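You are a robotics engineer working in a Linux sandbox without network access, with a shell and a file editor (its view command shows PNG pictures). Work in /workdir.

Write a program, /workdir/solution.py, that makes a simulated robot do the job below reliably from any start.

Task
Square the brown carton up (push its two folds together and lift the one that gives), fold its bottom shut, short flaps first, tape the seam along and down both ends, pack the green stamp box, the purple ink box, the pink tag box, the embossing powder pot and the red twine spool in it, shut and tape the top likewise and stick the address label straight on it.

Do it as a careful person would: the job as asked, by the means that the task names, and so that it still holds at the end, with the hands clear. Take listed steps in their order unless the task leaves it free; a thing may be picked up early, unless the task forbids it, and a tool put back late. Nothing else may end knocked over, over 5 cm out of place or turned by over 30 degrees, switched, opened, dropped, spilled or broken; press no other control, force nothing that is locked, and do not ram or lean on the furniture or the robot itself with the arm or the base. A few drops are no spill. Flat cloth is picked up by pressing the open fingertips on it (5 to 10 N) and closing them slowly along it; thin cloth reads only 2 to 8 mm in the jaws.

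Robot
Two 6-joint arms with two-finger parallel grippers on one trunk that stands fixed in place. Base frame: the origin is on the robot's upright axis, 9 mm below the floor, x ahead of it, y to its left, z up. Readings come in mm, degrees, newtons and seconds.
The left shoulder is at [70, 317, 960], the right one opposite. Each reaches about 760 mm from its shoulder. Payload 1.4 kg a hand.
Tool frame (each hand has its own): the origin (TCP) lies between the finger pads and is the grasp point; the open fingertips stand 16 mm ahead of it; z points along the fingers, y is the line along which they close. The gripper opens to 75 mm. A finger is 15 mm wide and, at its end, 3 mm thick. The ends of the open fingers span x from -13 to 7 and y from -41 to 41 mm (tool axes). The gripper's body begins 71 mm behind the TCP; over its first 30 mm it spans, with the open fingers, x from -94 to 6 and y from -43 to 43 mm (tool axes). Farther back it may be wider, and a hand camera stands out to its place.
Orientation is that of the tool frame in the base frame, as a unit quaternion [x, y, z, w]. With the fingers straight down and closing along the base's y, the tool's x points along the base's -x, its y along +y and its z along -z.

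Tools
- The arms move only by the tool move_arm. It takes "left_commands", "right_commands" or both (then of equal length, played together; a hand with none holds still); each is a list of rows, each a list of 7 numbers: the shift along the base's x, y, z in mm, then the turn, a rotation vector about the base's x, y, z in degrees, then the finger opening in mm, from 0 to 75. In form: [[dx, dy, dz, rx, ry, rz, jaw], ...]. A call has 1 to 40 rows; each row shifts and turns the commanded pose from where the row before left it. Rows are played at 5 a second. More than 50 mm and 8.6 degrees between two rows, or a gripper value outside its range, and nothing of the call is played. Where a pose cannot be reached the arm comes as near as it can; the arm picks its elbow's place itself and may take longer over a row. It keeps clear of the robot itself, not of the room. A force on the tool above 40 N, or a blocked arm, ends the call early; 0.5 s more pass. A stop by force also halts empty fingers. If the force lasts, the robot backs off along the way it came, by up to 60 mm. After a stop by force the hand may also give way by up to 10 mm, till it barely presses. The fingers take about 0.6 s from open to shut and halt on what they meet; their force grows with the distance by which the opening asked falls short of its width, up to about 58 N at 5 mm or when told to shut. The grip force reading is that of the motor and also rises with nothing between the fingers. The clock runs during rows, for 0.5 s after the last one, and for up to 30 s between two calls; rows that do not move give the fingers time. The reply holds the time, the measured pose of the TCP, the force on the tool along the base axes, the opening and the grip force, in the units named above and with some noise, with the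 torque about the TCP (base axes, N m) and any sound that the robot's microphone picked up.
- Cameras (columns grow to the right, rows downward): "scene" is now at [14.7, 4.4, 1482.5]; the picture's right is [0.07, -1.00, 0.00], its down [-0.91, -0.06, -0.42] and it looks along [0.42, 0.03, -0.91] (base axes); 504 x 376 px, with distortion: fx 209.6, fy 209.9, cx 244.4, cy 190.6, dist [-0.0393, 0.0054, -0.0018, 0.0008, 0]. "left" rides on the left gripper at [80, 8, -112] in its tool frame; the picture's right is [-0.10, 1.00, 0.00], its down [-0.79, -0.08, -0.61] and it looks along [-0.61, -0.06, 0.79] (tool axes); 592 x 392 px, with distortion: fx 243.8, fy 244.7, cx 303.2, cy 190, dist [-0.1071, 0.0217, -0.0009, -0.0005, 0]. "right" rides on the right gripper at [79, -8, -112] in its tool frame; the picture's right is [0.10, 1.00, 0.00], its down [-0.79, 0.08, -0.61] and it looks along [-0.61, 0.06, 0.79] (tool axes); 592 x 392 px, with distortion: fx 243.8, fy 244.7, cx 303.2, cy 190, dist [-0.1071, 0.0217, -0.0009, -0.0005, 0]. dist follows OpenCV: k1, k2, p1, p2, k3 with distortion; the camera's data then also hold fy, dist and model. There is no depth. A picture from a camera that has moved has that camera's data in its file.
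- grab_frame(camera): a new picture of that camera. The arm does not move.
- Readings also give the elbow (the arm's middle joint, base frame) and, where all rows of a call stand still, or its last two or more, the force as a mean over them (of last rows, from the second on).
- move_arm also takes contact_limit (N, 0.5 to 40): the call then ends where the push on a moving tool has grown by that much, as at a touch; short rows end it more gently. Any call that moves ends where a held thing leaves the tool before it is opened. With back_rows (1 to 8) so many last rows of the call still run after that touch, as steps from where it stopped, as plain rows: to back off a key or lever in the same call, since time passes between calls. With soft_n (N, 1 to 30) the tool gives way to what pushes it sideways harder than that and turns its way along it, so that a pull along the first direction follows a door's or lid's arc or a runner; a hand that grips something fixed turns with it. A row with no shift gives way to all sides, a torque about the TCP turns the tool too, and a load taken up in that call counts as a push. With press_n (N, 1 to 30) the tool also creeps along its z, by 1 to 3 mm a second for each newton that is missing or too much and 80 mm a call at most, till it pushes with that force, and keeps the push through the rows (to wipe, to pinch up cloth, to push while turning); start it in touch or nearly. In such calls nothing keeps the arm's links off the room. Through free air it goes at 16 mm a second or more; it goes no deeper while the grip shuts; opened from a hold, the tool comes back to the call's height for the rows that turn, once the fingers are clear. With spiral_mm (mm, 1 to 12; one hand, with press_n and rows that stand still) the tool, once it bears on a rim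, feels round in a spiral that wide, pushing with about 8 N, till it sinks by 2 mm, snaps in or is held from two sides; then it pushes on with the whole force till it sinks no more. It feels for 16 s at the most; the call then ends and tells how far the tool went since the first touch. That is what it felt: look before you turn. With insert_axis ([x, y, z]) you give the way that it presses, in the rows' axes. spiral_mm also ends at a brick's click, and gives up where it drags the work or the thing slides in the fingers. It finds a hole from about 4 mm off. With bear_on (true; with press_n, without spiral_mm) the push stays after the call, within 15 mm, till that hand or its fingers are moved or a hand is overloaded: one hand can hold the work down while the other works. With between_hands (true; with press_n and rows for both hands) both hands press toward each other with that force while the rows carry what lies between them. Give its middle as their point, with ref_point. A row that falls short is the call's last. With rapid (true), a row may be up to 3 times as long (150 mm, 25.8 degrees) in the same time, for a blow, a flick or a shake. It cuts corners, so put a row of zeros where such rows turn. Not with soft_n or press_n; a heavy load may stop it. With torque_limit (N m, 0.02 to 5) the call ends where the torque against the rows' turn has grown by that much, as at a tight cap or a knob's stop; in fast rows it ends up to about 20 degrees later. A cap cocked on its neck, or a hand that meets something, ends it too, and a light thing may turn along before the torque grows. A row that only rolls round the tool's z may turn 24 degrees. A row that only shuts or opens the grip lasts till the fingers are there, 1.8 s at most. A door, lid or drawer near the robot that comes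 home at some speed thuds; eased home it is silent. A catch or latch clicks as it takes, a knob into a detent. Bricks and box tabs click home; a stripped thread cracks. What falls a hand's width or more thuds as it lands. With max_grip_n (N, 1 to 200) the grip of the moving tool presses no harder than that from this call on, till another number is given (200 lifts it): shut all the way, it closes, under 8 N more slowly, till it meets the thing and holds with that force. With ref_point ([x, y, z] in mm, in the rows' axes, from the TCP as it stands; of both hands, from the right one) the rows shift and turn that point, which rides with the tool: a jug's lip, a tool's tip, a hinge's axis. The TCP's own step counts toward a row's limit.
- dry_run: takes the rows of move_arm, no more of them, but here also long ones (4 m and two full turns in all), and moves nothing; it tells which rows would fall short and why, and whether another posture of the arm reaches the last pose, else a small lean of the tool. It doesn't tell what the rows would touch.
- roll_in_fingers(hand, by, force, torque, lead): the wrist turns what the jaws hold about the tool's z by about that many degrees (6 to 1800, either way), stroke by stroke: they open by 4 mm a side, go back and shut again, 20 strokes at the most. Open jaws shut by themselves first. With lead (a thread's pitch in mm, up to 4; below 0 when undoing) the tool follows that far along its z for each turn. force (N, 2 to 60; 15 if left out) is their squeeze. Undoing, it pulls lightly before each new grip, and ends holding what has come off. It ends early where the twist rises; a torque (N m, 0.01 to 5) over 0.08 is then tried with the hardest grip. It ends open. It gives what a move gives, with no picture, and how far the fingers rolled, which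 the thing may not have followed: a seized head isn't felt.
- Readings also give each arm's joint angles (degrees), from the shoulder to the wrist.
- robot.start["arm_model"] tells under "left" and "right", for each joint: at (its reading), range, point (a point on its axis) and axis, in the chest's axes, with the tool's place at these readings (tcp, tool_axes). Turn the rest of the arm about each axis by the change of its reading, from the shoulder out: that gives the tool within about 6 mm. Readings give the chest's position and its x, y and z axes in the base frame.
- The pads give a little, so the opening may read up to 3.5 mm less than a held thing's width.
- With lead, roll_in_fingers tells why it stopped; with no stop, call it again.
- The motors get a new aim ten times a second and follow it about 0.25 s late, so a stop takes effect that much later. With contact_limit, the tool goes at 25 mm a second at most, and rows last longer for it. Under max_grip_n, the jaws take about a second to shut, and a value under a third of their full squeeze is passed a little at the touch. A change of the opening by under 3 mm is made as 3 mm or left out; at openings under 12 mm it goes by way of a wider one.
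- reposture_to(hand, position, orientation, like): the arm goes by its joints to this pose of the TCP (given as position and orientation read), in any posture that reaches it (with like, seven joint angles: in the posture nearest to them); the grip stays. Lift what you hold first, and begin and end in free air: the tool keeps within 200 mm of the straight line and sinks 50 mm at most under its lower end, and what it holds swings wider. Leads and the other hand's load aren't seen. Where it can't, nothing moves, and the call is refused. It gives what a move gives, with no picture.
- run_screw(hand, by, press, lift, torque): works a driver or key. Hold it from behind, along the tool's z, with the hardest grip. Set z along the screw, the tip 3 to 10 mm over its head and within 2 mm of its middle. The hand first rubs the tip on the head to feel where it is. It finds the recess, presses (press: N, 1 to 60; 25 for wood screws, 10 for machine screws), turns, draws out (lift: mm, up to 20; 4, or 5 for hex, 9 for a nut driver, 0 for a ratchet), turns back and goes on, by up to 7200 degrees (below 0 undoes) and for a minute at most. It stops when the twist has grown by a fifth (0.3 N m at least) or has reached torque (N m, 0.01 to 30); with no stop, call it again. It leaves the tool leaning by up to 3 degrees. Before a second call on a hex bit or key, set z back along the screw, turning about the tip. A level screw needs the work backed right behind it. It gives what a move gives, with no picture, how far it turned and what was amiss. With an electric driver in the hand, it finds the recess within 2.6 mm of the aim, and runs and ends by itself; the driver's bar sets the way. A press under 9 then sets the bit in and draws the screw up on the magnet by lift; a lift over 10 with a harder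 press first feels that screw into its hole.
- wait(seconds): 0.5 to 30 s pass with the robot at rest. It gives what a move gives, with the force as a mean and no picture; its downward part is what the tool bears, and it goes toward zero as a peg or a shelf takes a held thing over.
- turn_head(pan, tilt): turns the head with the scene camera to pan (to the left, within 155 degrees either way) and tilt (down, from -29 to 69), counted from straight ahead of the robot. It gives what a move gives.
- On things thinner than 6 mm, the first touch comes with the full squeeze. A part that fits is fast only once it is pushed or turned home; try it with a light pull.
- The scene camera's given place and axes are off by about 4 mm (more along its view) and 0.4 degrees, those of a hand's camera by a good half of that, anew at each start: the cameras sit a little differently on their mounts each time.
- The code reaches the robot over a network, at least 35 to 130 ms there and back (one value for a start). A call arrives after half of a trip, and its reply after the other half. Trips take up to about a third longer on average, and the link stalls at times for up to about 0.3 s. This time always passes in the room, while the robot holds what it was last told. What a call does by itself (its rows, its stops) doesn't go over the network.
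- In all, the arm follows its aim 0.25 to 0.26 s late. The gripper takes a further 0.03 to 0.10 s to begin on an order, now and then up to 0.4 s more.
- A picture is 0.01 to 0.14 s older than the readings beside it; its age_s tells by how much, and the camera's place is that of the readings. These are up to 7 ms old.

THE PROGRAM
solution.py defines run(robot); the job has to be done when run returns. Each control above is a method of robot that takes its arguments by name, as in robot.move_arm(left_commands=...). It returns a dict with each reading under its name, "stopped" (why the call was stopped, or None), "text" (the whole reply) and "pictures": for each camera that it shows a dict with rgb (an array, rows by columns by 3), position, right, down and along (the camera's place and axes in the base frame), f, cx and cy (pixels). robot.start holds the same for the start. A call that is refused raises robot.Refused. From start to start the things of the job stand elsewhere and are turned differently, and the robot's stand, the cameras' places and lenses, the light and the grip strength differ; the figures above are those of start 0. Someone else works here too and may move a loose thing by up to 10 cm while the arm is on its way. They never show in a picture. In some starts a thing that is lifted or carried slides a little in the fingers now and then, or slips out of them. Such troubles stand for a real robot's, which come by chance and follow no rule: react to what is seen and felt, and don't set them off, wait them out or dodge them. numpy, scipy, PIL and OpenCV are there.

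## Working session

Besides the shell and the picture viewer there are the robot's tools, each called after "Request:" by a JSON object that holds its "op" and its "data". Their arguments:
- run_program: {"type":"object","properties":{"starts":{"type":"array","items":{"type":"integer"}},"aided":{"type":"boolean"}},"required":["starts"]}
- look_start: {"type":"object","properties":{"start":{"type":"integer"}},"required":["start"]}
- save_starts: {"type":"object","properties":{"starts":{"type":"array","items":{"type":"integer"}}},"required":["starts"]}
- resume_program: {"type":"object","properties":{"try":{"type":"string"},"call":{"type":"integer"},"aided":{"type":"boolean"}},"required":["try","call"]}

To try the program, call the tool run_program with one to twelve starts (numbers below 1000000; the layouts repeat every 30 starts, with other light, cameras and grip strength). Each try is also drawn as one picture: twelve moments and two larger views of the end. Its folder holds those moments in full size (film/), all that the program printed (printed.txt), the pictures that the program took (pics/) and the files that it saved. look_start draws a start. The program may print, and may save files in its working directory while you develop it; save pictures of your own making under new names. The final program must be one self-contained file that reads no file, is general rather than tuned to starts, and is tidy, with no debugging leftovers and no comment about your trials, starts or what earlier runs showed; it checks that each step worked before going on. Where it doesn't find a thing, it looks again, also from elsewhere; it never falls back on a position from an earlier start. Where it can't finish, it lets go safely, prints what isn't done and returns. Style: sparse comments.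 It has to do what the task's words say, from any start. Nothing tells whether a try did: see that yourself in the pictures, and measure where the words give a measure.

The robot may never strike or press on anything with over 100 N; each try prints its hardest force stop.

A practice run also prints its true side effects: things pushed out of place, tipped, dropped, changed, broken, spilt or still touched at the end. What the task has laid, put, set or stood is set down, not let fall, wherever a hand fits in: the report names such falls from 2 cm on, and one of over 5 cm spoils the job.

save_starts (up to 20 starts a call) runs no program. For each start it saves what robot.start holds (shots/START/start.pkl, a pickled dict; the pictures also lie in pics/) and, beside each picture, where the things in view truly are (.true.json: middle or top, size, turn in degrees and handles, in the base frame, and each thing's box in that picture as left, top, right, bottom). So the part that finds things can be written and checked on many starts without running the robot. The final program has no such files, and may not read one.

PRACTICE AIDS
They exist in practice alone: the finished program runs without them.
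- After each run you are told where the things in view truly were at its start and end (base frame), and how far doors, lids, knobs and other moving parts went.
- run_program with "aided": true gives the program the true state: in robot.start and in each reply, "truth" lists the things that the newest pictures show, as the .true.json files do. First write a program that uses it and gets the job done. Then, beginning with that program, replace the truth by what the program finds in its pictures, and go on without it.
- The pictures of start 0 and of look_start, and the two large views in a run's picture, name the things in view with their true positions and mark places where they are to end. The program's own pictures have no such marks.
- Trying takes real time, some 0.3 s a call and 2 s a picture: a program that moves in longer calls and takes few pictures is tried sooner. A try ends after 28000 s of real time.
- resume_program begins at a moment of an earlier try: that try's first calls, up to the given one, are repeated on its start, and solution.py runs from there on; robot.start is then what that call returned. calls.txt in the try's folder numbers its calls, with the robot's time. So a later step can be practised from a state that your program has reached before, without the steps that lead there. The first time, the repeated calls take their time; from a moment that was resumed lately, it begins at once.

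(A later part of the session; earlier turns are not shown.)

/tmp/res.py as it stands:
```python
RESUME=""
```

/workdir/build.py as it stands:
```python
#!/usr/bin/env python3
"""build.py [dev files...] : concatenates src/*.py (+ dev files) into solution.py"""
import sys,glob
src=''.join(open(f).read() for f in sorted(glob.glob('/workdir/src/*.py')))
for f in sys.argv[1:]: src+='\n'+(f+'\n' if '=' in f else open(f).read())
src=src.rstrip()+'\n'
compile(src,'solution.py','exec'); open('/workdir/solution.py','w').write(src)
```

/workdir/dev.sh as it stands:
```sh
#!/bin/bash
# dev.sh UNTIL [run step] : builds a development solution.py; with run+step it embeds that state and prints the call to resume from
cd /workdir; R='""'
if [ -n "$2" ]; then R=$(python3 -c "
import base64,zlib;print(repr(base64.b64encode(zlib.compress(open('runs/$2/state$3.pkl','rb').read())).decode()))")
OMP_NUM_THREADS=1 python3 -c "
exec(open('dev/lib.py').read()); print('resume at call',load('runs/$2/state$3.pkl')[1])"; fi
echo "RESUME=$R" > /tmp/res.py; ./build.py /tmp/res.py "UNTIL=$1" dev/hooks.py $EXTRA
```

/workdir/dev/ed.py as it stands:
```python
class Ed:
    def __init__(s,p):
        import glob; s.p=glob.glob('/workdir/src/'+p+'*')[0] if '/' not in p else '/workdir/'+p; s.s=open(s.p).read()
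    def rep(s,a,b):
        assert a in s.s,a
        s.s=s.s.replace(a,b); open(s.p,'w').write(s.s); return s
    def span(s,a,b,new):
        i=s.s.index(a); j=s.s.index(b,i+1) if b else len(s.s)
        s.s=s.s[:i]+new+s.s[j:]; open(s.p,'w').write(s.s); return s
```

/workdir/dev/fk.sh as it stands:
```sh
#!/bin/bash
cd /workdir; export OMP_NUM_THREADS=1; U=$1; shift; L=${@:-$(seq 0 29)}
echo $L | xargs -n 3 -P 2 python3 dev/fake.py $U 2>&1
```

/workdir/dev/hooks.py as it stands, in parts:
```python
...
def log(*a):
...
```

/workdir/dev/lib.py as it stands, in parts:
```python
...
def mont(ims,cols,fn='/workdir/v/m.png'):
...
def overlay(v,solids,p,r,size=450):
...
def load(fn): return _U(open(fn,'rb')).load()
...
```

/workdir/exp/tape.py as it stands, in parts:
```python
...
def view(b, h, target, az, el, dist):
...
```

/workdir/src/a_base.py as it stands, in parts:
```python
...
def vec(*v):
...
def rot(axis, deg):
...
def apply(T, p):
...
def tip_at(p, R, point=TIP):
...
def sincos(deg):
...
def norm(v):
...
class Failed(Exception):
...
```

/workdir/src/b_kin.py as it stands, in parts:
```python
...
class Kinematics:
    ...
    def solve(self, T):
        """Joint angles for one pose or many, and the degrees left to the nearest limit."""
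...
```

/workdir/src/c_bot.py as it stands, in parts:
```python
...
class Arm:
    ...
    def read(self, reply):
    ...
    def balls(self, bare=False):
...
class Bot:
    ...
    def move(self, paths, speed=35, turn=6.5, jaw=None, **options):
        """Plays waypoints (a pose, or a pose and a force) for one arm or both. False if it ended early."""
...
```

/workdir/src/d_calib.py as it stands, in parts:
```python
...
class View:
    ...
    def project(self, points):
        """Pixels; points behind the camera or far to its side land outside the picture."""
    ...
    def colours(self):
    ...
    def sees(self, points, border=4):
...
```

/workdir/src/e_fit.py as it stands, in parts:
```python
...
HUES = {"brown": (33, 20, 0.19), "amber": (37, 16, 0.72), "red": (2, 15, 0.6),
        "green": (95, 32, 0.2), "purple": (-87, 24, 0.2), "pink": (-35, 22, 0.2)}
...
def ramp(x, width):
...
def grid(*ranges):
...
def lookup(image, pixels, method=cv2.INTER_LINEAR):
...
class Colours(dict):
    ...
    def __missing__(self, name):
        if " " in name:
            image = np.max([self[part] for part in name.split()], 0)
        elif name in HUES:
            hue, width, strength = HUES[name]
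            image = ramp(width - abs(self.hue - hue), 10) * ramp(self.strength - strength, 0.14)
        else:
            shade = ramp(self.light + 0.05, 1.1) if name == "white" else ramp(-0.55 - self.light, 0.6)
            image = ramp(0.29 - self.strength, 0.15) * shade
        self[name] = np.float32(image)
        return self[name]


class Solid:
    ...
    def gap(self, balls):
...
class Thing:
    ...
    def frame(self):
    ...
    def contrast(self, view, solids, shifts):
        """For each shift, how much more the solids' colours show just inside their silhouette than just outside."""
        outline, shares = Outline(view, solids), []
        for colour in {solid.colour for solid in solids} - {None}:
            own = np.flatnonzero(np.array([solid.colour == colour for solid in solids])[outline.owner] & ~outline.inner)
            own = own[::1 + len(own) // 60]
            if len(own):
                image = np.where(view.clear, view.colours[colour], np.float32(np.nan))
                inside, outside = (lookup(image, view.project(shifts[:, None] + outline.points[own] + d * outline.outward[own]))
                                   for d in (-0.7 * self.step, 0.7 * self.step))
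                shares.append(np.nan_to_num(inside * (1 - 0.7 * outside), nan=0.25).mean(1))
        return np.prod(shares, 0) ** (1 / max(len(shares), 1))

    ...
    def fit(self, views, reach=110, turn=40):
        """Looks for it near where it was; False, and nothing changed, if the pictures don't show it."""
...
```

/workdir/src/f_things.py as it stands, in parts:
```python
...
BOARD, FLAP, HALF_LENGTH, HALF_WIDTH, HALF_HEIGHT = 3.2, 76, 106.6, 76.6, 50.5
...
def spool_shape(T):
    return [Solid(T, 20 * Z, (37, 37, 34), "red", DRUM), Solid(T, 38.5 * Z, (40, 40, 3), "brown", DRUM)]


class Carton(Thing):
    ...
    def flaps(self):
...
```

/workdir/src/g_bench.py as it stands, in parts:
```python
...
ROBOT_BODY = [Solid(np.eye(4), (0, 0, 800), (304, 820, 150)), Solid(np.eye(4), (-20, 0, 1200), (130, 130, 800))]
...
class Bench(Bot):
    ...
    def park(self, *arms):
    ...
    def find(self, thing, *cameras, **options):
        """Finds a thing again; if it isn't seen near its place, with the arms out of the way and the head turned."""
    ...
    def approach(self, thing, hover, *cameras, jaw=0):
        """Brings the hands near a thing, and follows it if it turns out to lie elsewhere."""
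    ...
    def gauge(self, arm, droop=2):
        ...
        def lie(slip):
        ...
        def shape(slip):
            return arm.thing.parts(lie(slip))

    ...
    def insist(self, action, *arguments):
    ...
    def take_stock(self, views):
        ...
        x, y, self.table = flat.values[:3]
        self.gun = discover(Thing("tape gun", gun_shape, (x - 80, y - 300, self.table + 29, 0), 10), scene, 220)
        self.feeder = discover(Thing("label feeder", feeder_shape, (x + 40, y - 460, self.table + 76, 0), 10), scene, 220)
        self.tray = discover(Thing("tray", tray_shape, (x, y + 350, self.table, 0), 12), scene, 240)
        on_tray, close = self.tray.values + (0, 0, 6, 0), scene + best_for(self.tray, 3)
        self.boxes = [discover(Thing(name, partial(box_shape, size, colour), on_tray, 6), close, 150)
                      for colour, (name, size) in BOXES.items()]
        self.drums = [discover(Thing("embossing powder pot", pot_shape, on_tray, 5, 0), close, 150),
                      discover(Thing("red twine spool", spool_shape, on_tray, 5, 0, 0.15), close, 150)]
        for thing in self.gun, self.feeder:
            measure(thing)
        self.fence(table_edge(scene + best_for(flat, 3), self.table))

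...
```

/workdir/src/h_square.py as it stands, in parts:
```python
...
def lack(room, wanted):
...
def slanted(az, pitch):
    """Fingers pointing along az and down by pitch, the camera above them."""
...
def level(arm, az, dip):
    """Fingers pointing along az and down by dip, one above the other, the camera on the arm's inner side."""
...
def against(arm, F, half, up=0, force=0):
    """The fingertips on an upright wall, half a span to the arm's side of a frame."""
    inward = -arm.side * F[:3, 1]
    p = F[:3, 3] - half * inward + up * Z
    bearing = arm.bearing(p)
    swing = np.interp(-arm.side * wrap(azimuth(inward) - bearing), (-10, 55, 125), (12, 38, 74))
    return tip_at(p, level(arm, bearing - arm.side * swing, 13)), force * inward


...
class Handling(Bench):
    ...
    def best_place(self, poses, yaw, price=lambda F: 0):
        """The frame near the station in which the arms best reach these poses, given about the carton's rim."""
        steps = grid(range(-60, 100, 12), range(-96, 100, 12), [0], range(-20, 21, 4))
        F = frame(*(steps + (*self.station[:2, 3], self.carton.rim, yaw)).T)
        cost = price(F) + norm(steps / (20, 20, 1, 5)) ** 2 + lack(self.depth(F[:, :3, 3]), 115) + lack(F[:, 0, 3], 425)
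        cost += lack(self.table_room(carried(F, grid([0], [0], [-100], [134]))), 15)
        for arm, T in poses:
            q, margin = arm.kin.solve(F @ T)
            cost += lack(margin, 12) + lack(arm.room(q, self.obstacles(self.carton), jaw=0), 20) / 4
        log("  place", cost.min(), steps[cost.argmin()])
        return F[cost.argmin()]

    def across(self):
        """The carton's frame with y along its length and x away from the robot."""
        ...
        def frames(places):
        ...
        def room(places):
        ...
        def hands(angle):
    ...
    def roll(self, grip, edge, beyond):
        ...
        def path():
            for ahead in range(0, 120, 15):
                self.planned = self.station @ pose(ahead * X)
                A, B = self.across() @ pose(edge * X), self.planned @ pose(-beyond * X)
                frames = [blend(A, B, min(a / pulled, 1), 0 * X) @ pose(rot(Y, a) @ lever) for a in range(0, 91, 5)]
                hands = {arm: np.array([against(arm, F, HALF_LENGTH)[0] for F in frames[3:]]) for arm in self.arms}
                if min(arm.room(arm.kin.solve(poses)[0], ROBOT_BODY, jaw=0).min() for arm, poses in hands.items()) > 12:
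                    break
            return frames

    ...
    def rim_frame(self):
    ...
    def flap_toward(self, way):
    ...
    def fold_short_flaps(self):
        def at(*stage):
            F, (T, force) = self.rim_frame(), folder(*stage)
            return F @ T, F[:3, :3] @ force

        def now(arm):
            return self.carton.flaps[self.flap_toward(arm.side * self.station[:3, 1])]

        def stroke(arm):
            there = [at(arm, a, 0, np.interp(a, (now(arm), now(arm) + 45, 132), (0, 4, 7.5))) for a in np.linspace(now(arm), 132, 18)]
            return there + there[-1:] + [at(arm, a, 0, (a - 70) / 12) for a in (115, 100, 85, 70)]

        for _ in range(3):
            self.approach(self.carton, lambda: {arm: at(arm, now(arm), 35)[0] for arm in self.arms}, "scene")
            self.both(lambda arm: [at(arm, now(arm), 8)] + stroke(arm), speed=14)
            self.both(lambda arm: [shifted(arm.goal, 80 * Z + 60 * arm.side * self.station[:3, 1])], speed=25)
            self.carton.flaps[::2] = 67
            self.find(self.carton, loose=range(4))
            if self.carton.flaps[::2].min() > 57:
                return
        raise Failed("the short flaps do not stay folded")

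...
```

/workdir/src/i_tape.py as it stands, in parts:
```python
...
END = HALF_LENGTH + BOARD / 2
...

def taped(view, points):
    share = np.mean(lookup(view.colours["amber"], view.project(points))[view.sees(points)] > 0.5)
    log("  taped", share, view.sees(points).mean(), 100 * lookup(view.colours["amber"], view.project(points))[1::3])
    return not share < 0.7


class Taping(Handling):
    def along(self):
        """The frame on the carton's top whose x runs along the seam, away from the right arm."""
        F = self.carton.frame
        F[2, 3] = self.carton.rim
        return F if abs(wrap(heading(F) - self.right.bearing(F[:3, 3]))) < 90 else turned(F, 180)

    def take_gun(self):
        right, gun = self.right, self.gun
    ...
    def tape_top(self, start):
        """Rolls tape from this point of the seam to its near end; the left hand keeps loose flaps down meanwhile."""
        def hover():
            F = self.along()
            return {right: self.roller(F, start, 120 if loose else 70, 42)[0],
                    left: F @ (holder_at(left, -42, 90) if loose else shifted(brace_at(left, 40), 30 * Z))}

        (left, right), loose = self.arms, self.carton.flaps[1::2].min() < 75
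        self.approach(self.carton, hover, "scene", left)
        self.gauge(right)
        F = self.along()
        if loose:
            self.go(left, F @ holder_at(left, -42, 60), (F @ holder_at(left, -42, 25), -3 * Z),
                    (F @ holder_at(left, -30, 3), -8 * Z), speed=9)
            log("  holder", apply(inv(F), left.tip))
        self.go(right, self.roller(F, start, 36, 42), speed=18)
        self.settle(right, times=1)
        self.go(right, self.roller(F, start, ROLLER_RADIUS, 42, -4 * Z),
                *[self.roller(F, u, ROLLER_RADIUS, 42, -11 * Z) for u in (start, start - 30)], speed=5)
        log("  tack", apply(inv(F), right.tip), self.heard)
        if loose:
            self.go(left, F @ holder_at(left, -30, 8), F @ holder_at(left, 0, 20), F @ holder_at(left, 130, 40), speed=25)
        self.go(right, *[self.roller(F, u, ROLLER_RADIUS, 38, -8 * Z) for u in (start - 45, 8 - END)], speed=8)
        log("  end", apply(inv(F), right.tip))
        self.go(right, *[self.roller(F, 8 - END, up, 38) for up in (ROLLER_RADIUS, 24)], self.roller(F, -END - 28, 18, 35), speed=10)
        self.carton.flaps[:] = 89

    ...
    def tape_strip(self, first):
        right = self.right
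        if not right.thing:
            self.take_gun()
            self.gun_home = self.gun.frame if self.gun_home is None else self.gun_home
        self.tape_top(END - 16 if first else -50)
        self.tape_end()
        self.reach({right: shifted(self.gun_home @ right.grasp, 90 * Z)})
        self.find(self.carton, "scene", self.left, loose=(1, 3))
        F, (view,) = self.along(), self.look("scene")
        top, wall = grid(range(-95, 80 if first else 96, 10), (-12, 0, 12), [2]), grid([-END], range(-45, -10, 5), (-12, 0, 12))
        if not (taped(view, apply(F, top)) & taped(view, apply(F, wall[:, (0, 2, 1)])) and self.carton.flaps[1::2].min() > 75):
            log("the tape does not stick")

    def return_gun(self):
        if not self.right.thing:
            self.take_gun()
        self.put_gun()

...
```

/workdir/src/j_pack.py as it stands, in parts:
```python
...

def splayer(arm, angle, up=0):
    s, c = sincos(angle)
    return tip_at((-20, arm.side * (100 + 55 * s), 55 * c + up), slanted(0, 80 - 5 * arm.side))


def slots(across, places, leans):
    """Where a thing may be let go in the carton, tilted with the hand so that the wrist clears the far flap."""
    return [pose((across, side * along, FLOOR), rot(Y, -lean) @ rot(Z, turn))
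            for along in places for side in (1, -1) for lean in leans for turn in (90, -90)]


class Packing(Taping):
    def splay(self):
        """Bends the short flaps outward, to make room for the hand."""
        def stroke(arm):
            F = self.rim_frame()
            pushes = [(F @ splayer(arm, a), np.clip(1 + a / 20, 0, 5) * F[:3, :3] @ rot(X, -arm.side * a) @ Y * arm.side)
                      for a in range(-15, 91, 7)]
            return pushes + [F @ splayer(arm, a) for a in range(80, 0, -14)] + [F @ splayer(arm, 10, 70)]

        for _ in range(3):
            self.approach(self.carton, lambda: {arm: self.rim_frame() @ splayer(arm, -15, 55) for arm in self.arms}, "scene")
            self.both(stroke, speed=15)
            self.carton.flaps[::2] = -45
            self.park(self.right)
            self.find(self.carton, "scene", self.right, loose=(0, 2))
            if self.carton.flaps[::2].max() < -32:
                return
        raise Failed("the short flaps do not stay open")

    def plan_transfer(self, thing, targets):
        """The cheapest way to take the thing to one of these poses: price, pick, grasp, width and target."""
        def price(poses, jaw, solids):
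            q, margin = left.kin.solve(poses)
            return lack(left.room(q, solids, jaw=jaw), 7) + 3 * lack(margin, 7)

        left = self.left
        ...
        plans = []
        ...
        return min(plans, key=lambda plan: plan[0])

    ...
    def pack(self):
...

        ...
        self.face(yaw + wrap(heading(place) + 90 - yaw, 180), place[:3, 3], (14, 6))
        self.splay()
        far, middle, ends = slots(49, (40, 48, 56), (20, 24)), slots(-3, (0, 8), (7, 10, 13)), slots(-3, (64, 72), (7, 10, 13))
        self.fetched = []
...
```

```bash
cd /workdir && python3 - <<'EOF'
exec(open('/workdir/dev/ed.py').read())
Ed('j_').rep('''def slots(''','''def stayer(arm, inside, up):
    return tip_at((-20, arm.side * (100 - inside), up), rot(X, 8 * arm.side) @ slanted(0, 80 - 5 * arm.side))


def slots(''').span('    def splay(self)','    def plan_transfer','''    def splay(self, arm, other):
        """Bends a short flap outward, to make room for the hand, while the other hand holds the carton back."""
        def hover():
            return {arm: self.rim_frame() @ splayer(arm, -15, 55), other: self.rim_frame() @ stayer(other, 12, 105)}

        carton, i = self.carton, self.flap_toward(arm.side * self.across()[:3, 1])
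        self.approach(carton, hover, "scene")
        F, angles = self.rim_frame(), range(-15, 91, 7)
        pushes = [np.clip(1 + a / 15, 0, 6) * arm.side * rot(X, -arm.side * a) @ Y for a in angles]
        self.move({arm: [F @ splayer(arm, -15)], other: [F @ stayer(other, 12, -8), F @ stayer(other, 0, -8)]}, 18)
        self.move({arm: [(F @ splayer(arm, a), F[:3, :3] @ push) for a, push in zip(angles, pushes)],
                   other: [(F @ stayer(other, 0, -8), -push[1] * F[:3, 1]) for push in pushes]}, 15)
        self.move({arm: [F @ splayer(arm, a) for a in range(80, 0, -14)] + [F @ splayer(arm, 10, 70)],
                   other: [F @ stayer(other, 0, -8)] + [F @ stayer(other, 12, up) for up in range(-8, 110, 23)]}, 15)
        carton.flaps[i] = -45
        self.park(self.right)
        self.find(carton, "scene", self.right, loose=(0, 2))
        if carton.flaps[i] > -32:
            raise Failed("a short flap does not stay open")

''').rep('''        self.splay()
''','''        self.insist(self.splay, left, right)
        self.insist(self.splay, right, left)
''')
Ed('g_').rep("return arm.thing.parts(lie(slip))","return arm.thing.parts(lie(slip))[:2]")
Ed('i_').span('def taped(','class Taping','''def taped(view, F, seam):
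    """Whether the picture is more strongly coloured along the seam than on the bare card beside it."""
    points = apply(F, seam[:, None] + grid([0], (-12, 12, -48, 48), [0]))
    gain = lookup(view.colours.strength, view.project(points)) @ vec(1, 1, -1, -1) / 2
    seen = view.sees(points).all(1)
    log("  taped", seen.mean(), 100 * gain[seen])
    return np.sum(gain[seen] > 0.15) >= 0.7 * seen.sum()


''').rep("self.carton.flaps[1::2].min() < 75","self.carton.flaps[1::2].min() < 62").span("        top, wall = grid(","    def return_gun",'''        top, wall = grid(range(-95, 80 if first else 96, 10), [0], [2]), grid([-END], [0], range(-45, -10, 5))
        if not (taped(view, F, top) and taped(view, F, wall)):
            raise Failed("the tape does not stick")

''')
EOF
FROM=6 dev/fk.sh 6 9 20 23 1 | cut -c1-220 | tail -60
```

```text
1 t560 c239 p147 [450.  50.   5.] drag-103,-13,-18 flat420,120,0 s130 ahead0 place47:-12,-12,4 ahead0 ahead0 place31:-12,-12,0 pur0:9,40 pin0:4,-40 emb0:9,63 red0:9,-64 gre122:-11,0 | 6 arms -2 splay39 | 6 l tray -2 pick
9 t560 c239 p147 [455.   0.   0.] drag51,6,1 flat515,-42,0 s33 ahead0 place40:-36,-12,4 ahead0 ahead0 place11:-24,-24,0 pur0:9,40 pin0:4,-39 emb0:9,64 red0:9,-64 gre1:0,0 | 6 arms -2 splay39 | 6 l tray -2 pick82 | 6 l bo
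20 t573 c239 p147 [445.  65.   6.] drag-42,-11,-34 flat400,128,-4 s130 ahead0 place36:-24,-24,0 ahead0 ahead0 place54:-24,-24,0 pur0:9,39 pin0:4,-40 emb0:9,63 red0:9,-64 gre1:0,0 | 6 arms -3 splay39 | 6 l tray 0 pick82 |
23 t564 c239 p147 [440. 120.  11.] drag-51,16,-31 flat395,162,-7 s110 ahead0 place264:-24,-24,0 ahead0 ahead0 place343:-24,-24,-8 pur0:9,40 pin0:4,-40 emb0:9,64 red0:9,-63 gre1:0,0 | 6 arms -6 splay39 | 6 l tray -3 pick8
```

```bash
cd /workdir && python3 - <<'EOF'
exec(open('/workdir/dev/ed.py').read())
Ed('j_').span('def splayer(','def slots(','''def splayer(arm, angle, up=0):
    s, c = sincos(angle)
    return tip_at((-20, arm.side * (100 + 55 * s), 55 * c + up), slanted(0, 80 - 5 * arm.side))


''').span('        def hover():\n            return {arm: self.rim_frame() @ splayer','        carton.flaps[i] = -45','''        carton, i = self.carton, self.flap_toward(arm.side * self.across()[:3, 1])
        self.approach(carton, lambda: {hand: self.rim_frame() @ splayer(hand, -15, 55) for hand in self.arms}, "scene")
        F, angles = self.rim_frame(), range(-15, 91, 7)
        pushes, stay = [np.clip(1 + a / 15, 0, 6) * arm.side * rot(X, -arm.side * a) @ Y for a in angles], F @ splayer(other, 0, -55)
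        self.move({arm: [F @ splayer(arm, -15)], other: [F @ splayer(other, -15), stay]}, 15)
        self.move({arm: [(F @ splayer(arm, a), F[:3, :3] @ push) for a, push in zip(angles, pushes)],
                   other: [(stay, -push[1] * F[:3, 1]) for push in pushes]}, 15)
        self.move({arm: [F @ splayer(arm, a) for a in range(80, 0, -14)] + [F @ splayer(arm, 10, 70)],
                   other: [stay] * 3 + [F @ splayer(other, -10, up) for up in range(-30, 70, 30)]}, 15)
''')
EOF
FROM=6 dev/fk.sh 6 23 | cut -c1-420 | tail; ./dev.sh 9 052_start9 6
```

```text
23 t563 c239 p147 [440. 120.  11.] drag-51,16,-31 flat395,162,-7 s110 ahead0 place264:-24,-24,0 ahead0 ahead0 place343:-24,-24,-8 pur0:9,40 pin0:4,-40 emb0:9,64 red0:9,-63 gre1:0,0 | 6 l tray -3 pick75 | 6 l box -22 pick75 | 6 l pot -15 pick75 | 6 l spool -23 pick75
resume at call 271
```

Request:
{"op": "resume_program", "data": {"try": "052_start9", "call": 271, "aided": true}}

```text
start 9: the program ran to its end; ended at 745 s after 137 calls; force stops 0; side effects: none; picture: runs/053_start9/film.png
truly, at the start (base frame, mm): brown carton middle [471.0, 29.0, 742.0], turned -91.0 degrees; green stamp box middle [448.0, 426.0, 762.0], turned -21.0 degrees; brown carton inside top [426.0, 30.0, 819.0], turned -91.0 degrees; purple ink box middle [417.0, 344.0, 760.0], turned -21.0 degrees; pink tag box middle [385.0, 259.0, 758.0], turned -21.0 degrees; embossing powder pot middle [510.0, 358.0, 766.0], turned -21.0 degrees; red twine spool middle [476.0, 269.0, 767.0], turned -21.0 degrees; address label middle [432.0, -468.0, 816.0], turned -102.0 degrees; red tape gun middle [393.0, -287.0, 770.0], turned -11.0 degrees; label feeder middle [458.0, -474.0, 778.0], turned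 -102.0 degrees; brown carton right bottom flap middle [382.0, -150.0, 745.0], turned to -0.0 degrees (shut 90.0, open 0.0); brown carton back bottom flap middle [379.0, -119.0, 752.0], turned to 0.0 degrees (shut 90.0, open 0.0); order goods board middle [449.0, 327.0, 746.0], turned -21.0 degrees; brown carton back wall middle [468.0, -121.0, 752.0], turned to 178.0 degrees (shut 90.0, open 0.0); brown carton back top flap middle [556.0, -123.0, 752.0], turned to 0.0 degrees (shut 90.0, open 0.0)
truly, at the end (base frame, mm): brown carton middle [326.0, 19.0, 793.0], turned 36.0 degrees; green stamp box middle [367.0, -39.0, 763.0], turned 36.0 degrees; purple ink box middle [426.0, -60.0, 761.0], turned -142.0 degrees; pink tag box middle [365.0, -105.0, 759.0], turned 35.0 degrees; embossing powder pot middle [414.0, 0.0, 767.0], turned 140.0 degrees; address label middle [432.0, -468.0, 816.0], turned -102.0 degrees; brown carton right wall middle [458.0, 20.0, 793.0], turned to 89.7 degrees (shut 90.0, open 0.0); brown carton right top flap middle [429.0, -1.0, 854.0], turned to 69.0 degrees (shut 90.0, open 0.0); brown carton left top flap middle [313.0, -85.0, 854.0], turned to 68.1 degrees (shut 90.0, open 0.0); brown carton left wall middle [285.0, -106.0, 793.0], turned to 89.7 degrees (shut 90.0, open 0.0); brown carton back top flap middle [416.0, -105.0, 882.0], turned to 0.3 degrees (shut 90.0, open 0.0); brown carton back wall middle [416.0, -105.0, 793.0], turned to 90.3 degrees (shut 90.0, open 0.0); brown carton right bottom flap middle [427.0, -3.0, 746.0], turned to 89.7 degrees (shut 90.0, open 0.0); brown carton left bottom flap middle [315.0, -83.0, 746.0], turned to 89.7 degrees (shut 90.0, open 0.0); red tape gun middle [398.0, -285.0, 770.0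], turned -11.0 degrees; brown carton front top flap middle [326.0, 19.0, 882.0], turned to 0.3 degrees (shut 90.0, open 0.0)
truly, parts that move: brown carton right bottom flap turns from 90 (shut) to 0 (open) degrees: -0 at the start, -0 to 99.8 on the way, 89.7 at the end; brown carton back bottom flap turns from 90 (shut) to 0 (open) degrees: 0 at the start, -1.5 to 90.6 on the way, 90 at the end; brown carton back wall turns from 90 (shut) to 0 (open) degrees: 178 at the start, 45 to 178 on the way, 90.3 at the end; brown carton back top flap turns from 90 (shut) to 0 (open) degrees: 0 at the start, -1 to 1.3 on the way, 0.3 at the end; brown carton left bottom flap turns from 90 (shut) to 0 (open) degrees: 0 at the start, 0 to 99 on the way, 89.7 at the end; brown carton front bottom flap turns from 90 (shut) to 0 (open) degrees: 0 at the start, -1.5 to 90.3 on the way, 90 at the end; brown carton left wall turns from 90 (shut) to 0 (open) degrees: 2 at the start, 2 to 135 on the way, 89.7 at the end; brown carton left top flap turns from 90 (shut) to 0 (open) degrees: 0 at the start, -91.9 to 68.3 on the way, 68.1 at the end
FAILED 7 408 Failed('the arm was stopped on its way')
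```

```bash
cd /workdir && W=170 dev/lg.sh 053 6 9
```

```text
== 9
271 STEP 6 pack the goods
271 place 21 [-24 -36 0 0]
273 ok 0.82 [436 6 740 91 0 1 1 0 1] [442,7,748] 91 LB=89 LW=89 RB=89
276 clamp [0 112 0] [5 -109 1]
278 ok 0.81 [424 -34 740 53 0 2 0 -1 1] [428,-31,748] 53 FB=90 LB=89 LW=89 RB=89
280 ok 0.78 [422 -33 740 52 0 2 0 0 1] [428,-31,748] 53 LB=89 LW=89 RB=89
286 ok 0.80 [416 -43 738 54 0 -51 1 -1 0] [422,-40,748] 54 BB=90 FB=90 RB=89 RT=-46
288 ok 0.80 [415 -42 739 53 -0 -50 2 -3 0] [422,-40,748] 54 FB=90 LW=89 RB=89 RT=-46
294 ok 0.80 [403 -60 738 52 0 -49 1 -16 -1] [409,-57,748] 53 FB=90 LT=-17 RB=89 RT=-46
294 TROUBLE a short flap does not stay open
296 ok 0.80 [403 -59 739 52 0 -49 2 -15 0] [409,-57,748] 53 FB=90 LB=89 LT=-17 LW=89 RB=89 RT=-46
302 ok 0.80 [403 -60 738 52 0 -48 1 -44 -1] [409,-58,748] 52 FB=90 LT=-45 RB=89 RT=-46
305 fit purple ink box ok 0.72 [414 343 744 -21] [([417,344,760],-21)]
305 plan purple ink box 0.06 [0 10 0] [49 40 15]
310 gripped 37 [2 -1 4]
314 ok 0.75 [403 -60 739 52 0 -48 2 -44 -1] [409,-58,748] 52 LT=-45 LW=89 RB=89 RT=-46
317 set [-3 3 -3] 37
320 fit purple ink box ok 0.73 [459 -59 745 -127] [([463,-56,761],-127)]
323 fit pink tag box ok 0.70 [382 258 744 -21] [([385,259,758],-21)]
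323 plan pink tag box 0.26 [0 5 0] [49 -40 16]
328 gripped 41 [0 0 3]
332 ok 0.75 [401 -59 739 52 0 -48 1 -44 0] [407,-56,748] 52 LB=89 LT=-45 LW=89 RT=-46
335 set [-2 3 -2] 41
338 fit pink tag box ok 0.61 [413 -118 744 50] [([416,-116,759],51)]
341 fit embossing powder pot ok 0.76 [507 356 743 -21] [([510,358,766],-21)]
341 plan embossing powder pot 0.13 [0 10 0] [-3 64 10]
346 gripped 40 [0 -1 4]
350 ok 0.75 [400 -58 739 52 0 -47 1 -44 0] [406,-56,748] 52 FB=90 LT=-45 RB=89 RT=-46
353 set [-4 2 -4] 40
356 fit embossing powder pot ok 0.76 [431 -3 746 -128] [([434,-1,767],157)]
359 fit red twine spool NO 0.00 [473 267 746 -21] [([476,269,767],-21)]
366 fit red twine spool ok 0.28 [473 267 746 -21] [([476,269,767],-21)]
366 plan red twine spool 0.64 [0 10 0] [-3 -64 7]
371 gripped 38 [1 -2 4]
375 ok 0.78 [399 -57 739 52 0 -47 1 -44 0] [406,-55,748] 53 FB=90 LB=89 LT=-45 LW=89 RT=-46
378 set [-1 2 1] 38
381 fit red twine spool NO 0.05 [357 -106 746 52] [([357,-97,768],52)]
384 fit green stamp box ok 0.78 [447 425 743 -21] [([448,426,762],-21)]
384 plan green stamp box 1.00 [0 0 0] [-3 0 10]
389 gripped 45 [0 1 0]
393 ok 0.78 [399 -57 738 52 -0 -46 0 -44 0] [404,-54,748] 52 FB=90 LT=-45 LW=89 RT=-46
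396 set [-2 1 0] 45
399 fit green stamp box ok 0.71 [393 -52 745 52] [([399,-51,763],52)]
399 STEP 7 fold its top shut
401 ok 0.78 [399 -57 740 52 -1 -47 0 -43 0] [404,-54,748] 52 FB=90 LB=89 LT=-45 LW=89 RB=89 RT=-46
406 ok 0.74 [400 -56 737 52 0 67 1 66 -2] [404,-54,748] 52 LB=89 LT=68 LW=89 RB=89 RT=69
407 !! {'right hand out of reach,approached as far as the arm can': "row 14 (row 14: the arm would meet the robot's body; short by 14 mm and 2 degrees)"}
408 !! {'right hand out of reach,approached as far as the arm can': "row 8 (row 8: the arm would meet the robot's body; short by 4 mm and 0 degrees)"}
<run_path>.Failed: the arm was stopped on its way
```

View /workdir/runs/053_start9/film.png

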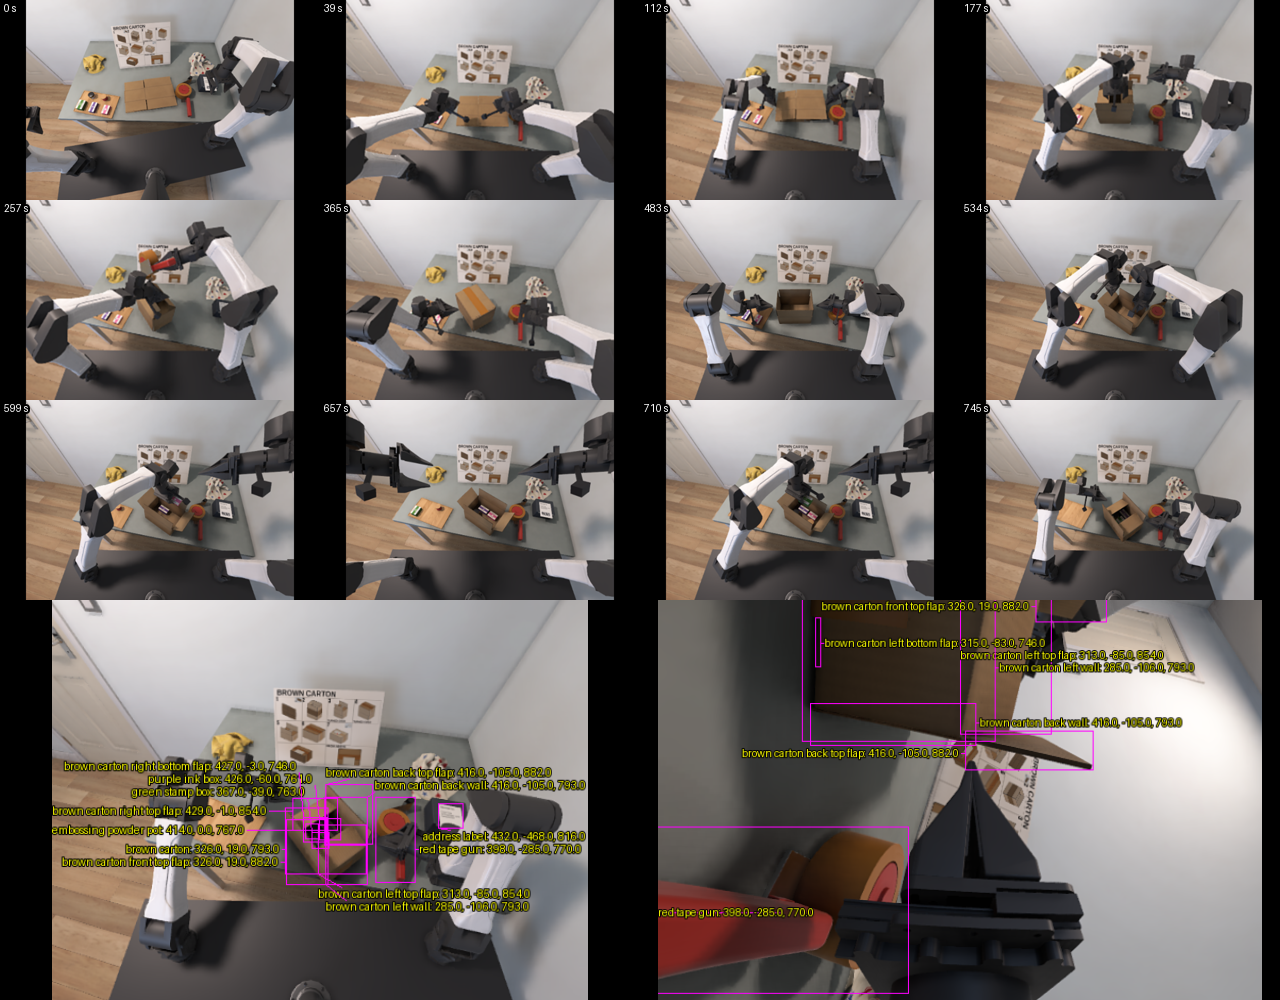

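```bash
cd /workdir; python3 -c "
import cv2,numpy as np
ims=[cv2.imread('runs/053_start9/'+f) for f in ('f359_red.jpg','f366_red.jpg','f381_red.jpg','f399_green.jpg')]
cv2.imwrite('v/m.png',np.vstack([np.hstack([ims[0],ims[1][:,:400]]),np.hstack([ims[1][:,400:800],ims[2],ims[3]])]))"; sed -n '/^class View/,/^def /p' src/d_calib.py
```

```text
class View:
    """A picture, with the camera's place and the part of it that the robot hides."""

    def __init__(self, bot, name, picture):
        self.rgb, self.dist = picture["rgb"], np.array(picture["dist"], float)
        self.K = np.array([[picture["f"], 0, picture["cx"]], [0, picture["fy"], picture["cy"]], [0, 0, 1]])
        self.told = camera_pose(picture)
        self.bot, self.arm = bot, getattr(bot, name, None)
        if self.arm:
            self.q = self.arm.told.solve(self.told @ inv(self.arm.camera))[0]
            self.seat = inv(self.arm.told.fk(self.q)) @ self.told
            self.sense, self.effort = self.arm.sense, self.arm.effort(self.q, self.arm.force)
        self.place()
        self.balls = np.vstack([arm.balls(bare=True) for arm in bot.arms])

    def place(self, scatter=0):
        arm = self.arm
        if arm:
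            self.true_q = self.q + arm.misreading(self.q, self.effort, self.sense) + scatter
            self.pose = arm.kin.fk(self.true_q) @ self.seat @ arm.mount
        else:
            self.pose = self.told @ self.bot.mount
        self.eye = self.pose[:3, 3]

    def project(self, points):
        """Pixels; points behind the camera or far to its side land outside the picture."""
        c = (points - self.eye) @ self.pose[:3, :3]
        depth = np.maximum(c[..., 2], norm(c[..., :2]) / 2.2)
        x, y = c[..., 0] / depth, c[..., 1] / depth
        k1, k2, p1, p2, k3 = self.dist
        r2 = x * x + y * y
        k = 1 + r2 * (k1 + r2 * (k2 + r2 * k3)) + 2 * (p1 * y + p2 * x)
        return np.stack([x * k + p2 * r2, y * k + p1 * r2], -1) * self.K.diagonal()[:2] + self.K[:2, 2]

    def straighten(self, pixels):
        pixels = np.array(pixels, float).reshape(-1, 1, 2)
        return cv2.undistortPointsIter(pixels, self.K, self.dist, None, None, (3, 30, 1e-8))[:, 0]

    def rays(self, pixels):
        xy = self.straighten(pixels)
        rays = np.c_[xy, np.ones(len(xy))] @ self.pose[:3, :3].T
        return rays / norm(rays)[:, None]

    def on_level(self, pixels, z):
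        rays = self.rays(pixels)
        return self.eye + rays * (z - self.eye[2]) / np.minimum(rays[:, 2:], -1e-3)

    @cached_property
    def colours(self):
        return Colours(self.rgb)

    @cached_property
    def clear(self):
        height, width = self.rgb.shape[:2]
        free = self.sees(self.eye + 1500 * self.rays(grid(range(2, height, 4), range(2, width, 4))[:, ::-1]))
        return cv2.resize(np.uint8(free).reshape(len(range(2, height, 4)), -1), (width, height)) > 0

    def sees(self, points, border=4):
        pixels = self.project(points)
        inside = ((pixels > border) & (pixels < np.array(self.rgb.shape[1::-1]) - 1 - border)).all(-1)
        rays, centres = points - self.eye, self.balls[:, :3] - self.eye
        length = norm(rays)[..., None]
        along = rays / length @ centres.T
        hidden = (dot(centres, centres) - along ** 2 < (self.balls[:, 3] + 1) ** 2) & (along < length - 8) & (along > 45)
        return inside & ~hidden.any(-1)


def features(view):
```

View /workdir/v/m.png

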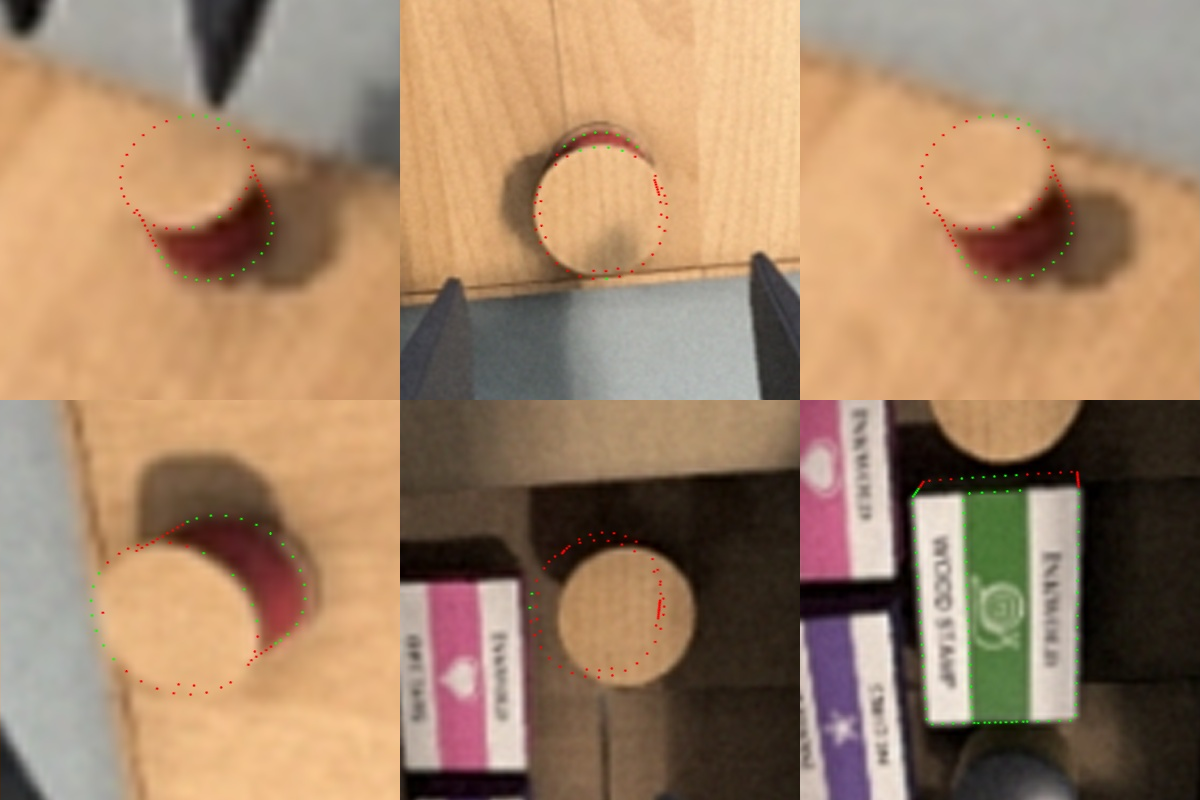

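```bash
cd /workdir && cat dev/lib.py | head -60; cat dev/t12.py
```

```text
import glob,pickle,json,sys,os,time
for _f in sorted(glob.glob('/workdir/src/*.py')): exec(compile(open(_f).read(),_f,'exec'))
np.set_printoptions(precision=1,suppress=True,linewidth=220)
def start_of(n): return pickle.load(open(f'/workdir/shots/{n%30}/start.pkl','rb'))
def truth_of(n): return {t['name']:t for c in ('scene','left','right') for t in json.load(open(f'/workdir/shots/{n%30}/pics/000_{c}.true.json'))['things']}
class _R: pass
def load047(n,sel=None):
    start,data=pickle.load(open(f'/workdir/runs/047_start{n}/cal.pkl','rb'))
    r=_R(); r.start=dict(start,pictures=start_of(n)['pictures']); bot=Bot(r); views=[]; truth={}
    for i,d in enumerate(data):
        k=(i-3)//2
        for t in d['truth']: truth[t['name']]=t
        if sel is not None and 0<=k<20 and k not in sel: continue
        for a in bot.arms: a.__dict__.update(d['arms'][a.name])
        v=View(bot,d['cam'],d['pic']); v.k=k; v.truth={t['name']:t for t in d['truth']}; views.append(v)
    return bot,views,truth
S047=[1,3,7,8,12,16,22,25]
def cal047(n):
    bot,views,truth=load047(n); fn=f'/workdir/dev/cache/e{n}.pkl'
    if not os.path.exists(fn):
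        global sightings
        _s=sightings; sightings=lambda v: pickle.load(open(f'/workdir/dev/cache/s{n}.pkl','rb'))
        pickle.dump(calibrate(bot,views),open(fn,'wb')); sightings=_s
    r=pickle.load(open(fn,'rb')); apply_errors(bot,views,r[0]); bot.marks=r[3]
    return bot,views,truth
def crop(v,p,r,size=300,im=None):
    c=v.project(vec(*p)); h=r*v.K[0,0]/norm(vec(*p)-v.eye)*1.15; s=size/2/h
    M=np.array([[s,0,size/2-s*c[0]],[0,s,size/2-s*c[1]]])
    return cv2.warpAffine(np.ascontiguousarray(v.rgb[...,::-1]) if im is None else im,M,(size,size),flags=cv2.INTER_CUBIC),M
def mont(ims,cols,fn='/workdir/v/m.png'):
    ims=list(ims)+[0*ims[0]]*(-len(ims)%cols)
    cv2.imwrite(fn,np.vstack([np.hstack(ims[i:i+cols]) for i in range(0,len(ims),cols)]))
def overlay(v,solids,p,r,size=450):
    im,M=crop(v,p,r,size); o=Outline(v,solids,4)
    if len(o.points):
      for u,i,s in zip(v.project(o.points)@M[:,:2].T+M[:,2],o.inner,o.support()):
        cv2.circle(im,tuple((u*16).astype(int)),16,(255,255,0) if i else (0,255,0) if s>.3 else (0,0,255),-1,cv2.LINE_AA,4)
    return im
def oldview(f,bot=[]):
    if not bot: r=_R(); r.start=start_of(9); bot.append(Bot(r))
    b=bot[0]; p=pickle.load(open(f,'rb')); v=View(b,'scene',p); v.pose=p['C']; v.eye=v.pose[:3,3]
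    v.balls=np.vstack([a.kin.balls(a.kin.solve(p['hands'][a.name])[0],20) for a in b.arms])
    v.truth={t['name'].replace('brown carton ',''):t for t in p['truth']}
    return v
def layout(n):
    T=truth_of(n)
    if n in S047: T=dict({t['name']:t for d in pickle.load(open(f'/workdir/runs/047_start{n}/cal.pkl','rb'))[1] for t in d['truth']},**T)
    zt=[t['foot_top_z'][0]-6*k.endswith(('box','pot','spool')) for k,t in T.items() if 'foot_top_z' in t and k!='address label'][0]; L={'table':zt}
    P={'':(0,0),' back bottom flap':(150,-88.5),' left bottom flap':(-30,-85),' back wall':(150,0),' left wall':(-30,0),' back top flap':(150,88.5),' left top flap':(-30,85),' front bottom flap':(0,-88.5),' right bottom flap':(180,-85)}
    a,b=np.array([(complex(*p)-75,complex(*T['brown carton'+k]['centre'][:2])) for k,p in P.items() if 'brown carton'+k in T]).T
    r=((b-b.mean())*(a-a.mean()).conj()).sum(); r/=abs(r); c=b.mean()-r*a.mean(); L['flat']=vec(c.real,c.imag,zt,np.angle(r,deg=True))
    if 'red tape gun' in T: g=T['red tape gun']; L['gun']=vec(*g['handles'][0],g['yaw'])
    if 'order goods board' in T: t=T['order goods board']; L['tray']=vec(*t['centre'][:2],zt,t['yaw'])
    if 'address label' in T: t=T['address label']; L['label']=vec(*t['centre'],t['yaw']+90)
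    for k,t in T.items():
        if k.endswith(('box','pot','spool')): L[k]=vec(*t['centre'][:2],t['foot_top_z'][0],t['yaw'])
    return L
class _U(pickle.Unpickler):
    def persistent_load(s, name): return globals().get(name)
def load(fn): return _U(open(fn,'rb')).load()
exec(open('/workdir/dev/lib.py').read())
def one(n):
    vs=cal047(n)[1] if n in S047 and not glob.glob(f'/workdir/runs/*_start{n}/survey.pkl') else survey_of(n)
    if sum(not v.arm for v in vs)>1: vs=[v for v in vs if v.arm]+[[v for v in vs if not v.arm][-1]]
    b=object.__new__(Bench); b.things=[]; L=layout(n); t=time.time()
    try: b.take_stock(vs)
    except Failed as e: print(e)
    K={'carton':'flat','tape gun':'gun','address label':'label'}
    print(n,'%.0fs'%(time.time()-t),*['%s %.2f %s'%(th.name[:3],th.score,'' if K.get(th.name,th.name) not in L else ','.join('%.0f'%x for x in wrap(th.values-L[K.get(th.name,th.name)],vec(1e4,1e4,1e4,360 if th.name in K else th.period or 1)))) for th in b.things],sep=' | ')
    if hasattr(b,'edge'):
        v=[v for v in vs if not v.arm][0]; im=v.rgb[...,::-1].copy()
        for u in v.project(apply(b.edge,grid([0,FREE_DEPTH],range(-700,800,25),[0]))): cv2.circle(im,tuple(u.astype(int)),1,(0,0,255),-1)
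        pickle.dump(dict(edge=b.edge,table=b.table,**{K.get(th.name,th.name):th.values for th in b.things}),open(f'/workdir/dev/cache/L{n%30}.pkl','wb'))
        return im[90:340]
if __name__=='__main__':
    from multiprocessing import Pool
    ims=Pool(2).map(one,list(map(int,sys.argv[1:])),1); mont([i for i in ims if i is not None],3)
```

```bash
cd /workdir && python3 - <<'EOF'
exec(open('/workdir/dev/ed.py').read())
Ed('e_').rep('''        elif name in HUES:''','''        elif name == "wood":
            image = self["brown"] * ramp(self.light + 0.35, 0.9)
        elif name in HUES:''').rep("nan=0.25)","nan=min(self.need - 0.05, 0.25))").rep('''        for _ in range(3):
            i, j = np.unravel''','''        yield self.values
        for _ in range(3):
            i, j = np.unravel''')
Ed('f_').rep('(40, 40, 3), "brown"','(40, 40, 3), "wood"')
EOF
cat > dev/refit.py <<'EOF'
exec(open('/workdir/dev/lib.py').read())
ims=[]
for f in sys.argv[1:]:
    th,before,vs,a,kw=load(f); old=th.score; th.values=before; t=time.time(); ok=th.fit(vs,*a,**kw)
    print(f.split('runs/')[-1],'%.2f -> %.2f'%(old,th.score),th.values,'%.1fs'%(time.time()-t))
    c=np.vstack([s.corners for s in th.solids]); p=c.mean(0)
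    ims+=[overlay(v,th.solids,p,max(norm(c-p).max(),50),300) for v in vs]
mont(ims,4)
EOF
export OMP_NUM_THREADS=1; python3 dev/refit.py runs/053_start9/f*_red.pkl; python3 dev/t12.py 0 2 4 5 6 10 11 13 | cut -d'|' -f1,9,10
```

```text
053_start9/f359_red.pkl 0.00 -> 0.38 [472.9 267.2 745.7 -20.8] 0.2s
053_start9/f366_red.pkl 0.28 -> 0.39 [473.3 267.2 745.3 -20.8] 0.4s
053_start9/f381_red.pkl 0.05 -> 0.12 [ 357.3 -105.7  746.2   52.2] 0.1s
2 | pin 0.63 -4,1,-3,-1 | emb 0.79 -3,-1,-5,0 
4 | pin 0.67 -9,4,1,0 | emb 0.74 -10,4,-1,0 
6 | pin 0.64 -2,0,-2,-0 | emb 0.74 -3,-0,-2,0 
11 | pin 0.65 -5,6,-1,0 | emb 0.76 -5,5,-3,0 
0 | pin 0.49 -7,-0,-1,-0 | emb 0.74 -6,1,-4,-0 
5 | pin 0.57 -6,3,-2,0 | emb 0.82 -6,4,-4,-0 
10 | pin 0.58 2,-6,-4,-1 | emb 0.73 1,-5,-4,-0 
13 | pin 0.60 4,-5,-3,-1 | emb 0.70 4,-6,-6,-0 
```

```bash
cd /workdir && export OMP_NUM_THREADS=1; ls runs/*/survey.pkl | sed 's/.*start//; s/\/.*//' | sort -nu | tr '\n' ' '; python3 dev/t12.py $(seq 0 26) | cut -d'|' -f1,11 | tr '\n' ';'
```

```text
0 2 4 5 6 7 9 10 11 13 14 15 17 18 19 20 21 22 23 24 26 0 | red 0.51 -7,0,0,-0;2 | red 0.39 -4,-1,-2,0;5 | red 0.36 -7,2,-1,-0;6 | red 0.51 -2,1,-0,0;9 | red 0.38 -3,-2,-1,0;10 | red 0.48 2,-4,-1,-0;12 | red 0.58 3,-4,-7,0;14 | red 0.37 -13,8,3,-0;16 | red 0.41 1,0,-1,0;18 | red 0.35 -5,6,-0,-0;20 | red 0.38 -11,2,-1,0;22 | red 0.37 9,-4,-3,0;24 | red 0.39 -3,-0,-1,0;26 | red 0.50 -5,-1,-2,0;
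```

```bash
cd /workdir && export OMP_NUM_THREADS=1; python3 - <<'EOF'
exec(open('/workdir/dev/lib.py').read())
job=load('runs/053_start9/state7.pkl')[0]
c=job.carton
for x,y,yaw in ((400,-56,52),(424,-34,53),(410,-46,52)):
  F=frame(x,y,c.rim-24,yaw-90)
  for arm in job.arms:
    T=against(arm,F,HALF_LENGTH+35,25)[0]; q,m=arm.kin.solve(T)
    b=arm.kin.balls(q,0)[6:]; g=np.array([s.gap(b) for s in ROBOT_BODY]).min(0)
    print(x,arm.name,q,m.round(),g.min().round(),g.argmin(), b[g.argmin()])
EOF
tail -3 runs/053_start9/calls.txt | cut -c1-300
```

```text
400 left [ -8.1  57.   85.1   6.9 -74.6 -32.2] 13.0 229.0 15 [403.2 188.1 876.5  22. ]
400 right [-12.6  38.4 171.7 -89.5  63.2  62.5] -1.0 -7.0 15 [ 166.8 -225.   876.5   22. ]
424 left [ -5.   59.6  79.1  13.3 -75.1 -29.2] 13.0 246.0 15 [420.1 208.2 876.5  22. ]
424 right [ -5.4  38.6 166.4 -89.5  57.8  68.4] -1.0 20.0 15 [ 193.8 -207.1  876.5   22. ]
410 left [ -6.8  58.3  81.9  10.7 -74.9 -30.2] 13.0 237.0 15 [411.4 197.  876.5  22. ]
410 right [ -9.   39.  169.8 -91.   60.5  65.8] -3.0 3.0 15 [ 177.3 -216.2  876.5   22. ]
406 735.2 s grab_frame
407 741.9 s move_arm
408 745.0 s move_arm
```

```bash
cd /workdir && python3 - <<'EOF'
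exec(open('/workdir/dev/ed.py').read())
Ed('h_').rep('''    return tip_at(p, level(arm, bearing - arm.side * swing, 13)), force * inward
''','''    for dip in range(13, 60, 3):
        T = tip_at(p, level(arm, bearing - arm.side * swing, dip))
        if arm.room(arm.kin.solve(T)[0], ROBOT_BODY, jaw=0) > 12:
            break
    return T, force * inward
''').rep('''half a span to the arm's side of a frame."""''','''half a span to the arm's side of a frame; they grip only while nearly level."""''').rep('''                hands = {arm: np.array([against(arm, F, HALF_LENGTH)[0] for F in frames[3:]]) for arm in self.arms}
                if min(arm.room(arm.kin.solve(poses)[0], ROBOT_BODY, jaw=0).min() for arm, poses in hands.items()) > 12:
''','''                if all(against(arm, F, HALF_LENGTH + BOARD)[0][2, 2] > -0.25 for F in frames[3:] for arm in self.arms):
''').rep("lack(F[:, 0, 3], 425)","lack(F[:, 0, 3], 435)")
Ed('j_').rep("np.clip(1 + a / 15, 0, 6)","np.clip(0.5 + a / 4, 0, 6.5)")
Ed('g_').rep("5, 0, 0.15)","5, 0, 0.18)")
EOF
./dev.sh 9 053_start9 7
```

```text
resume at call 399
```

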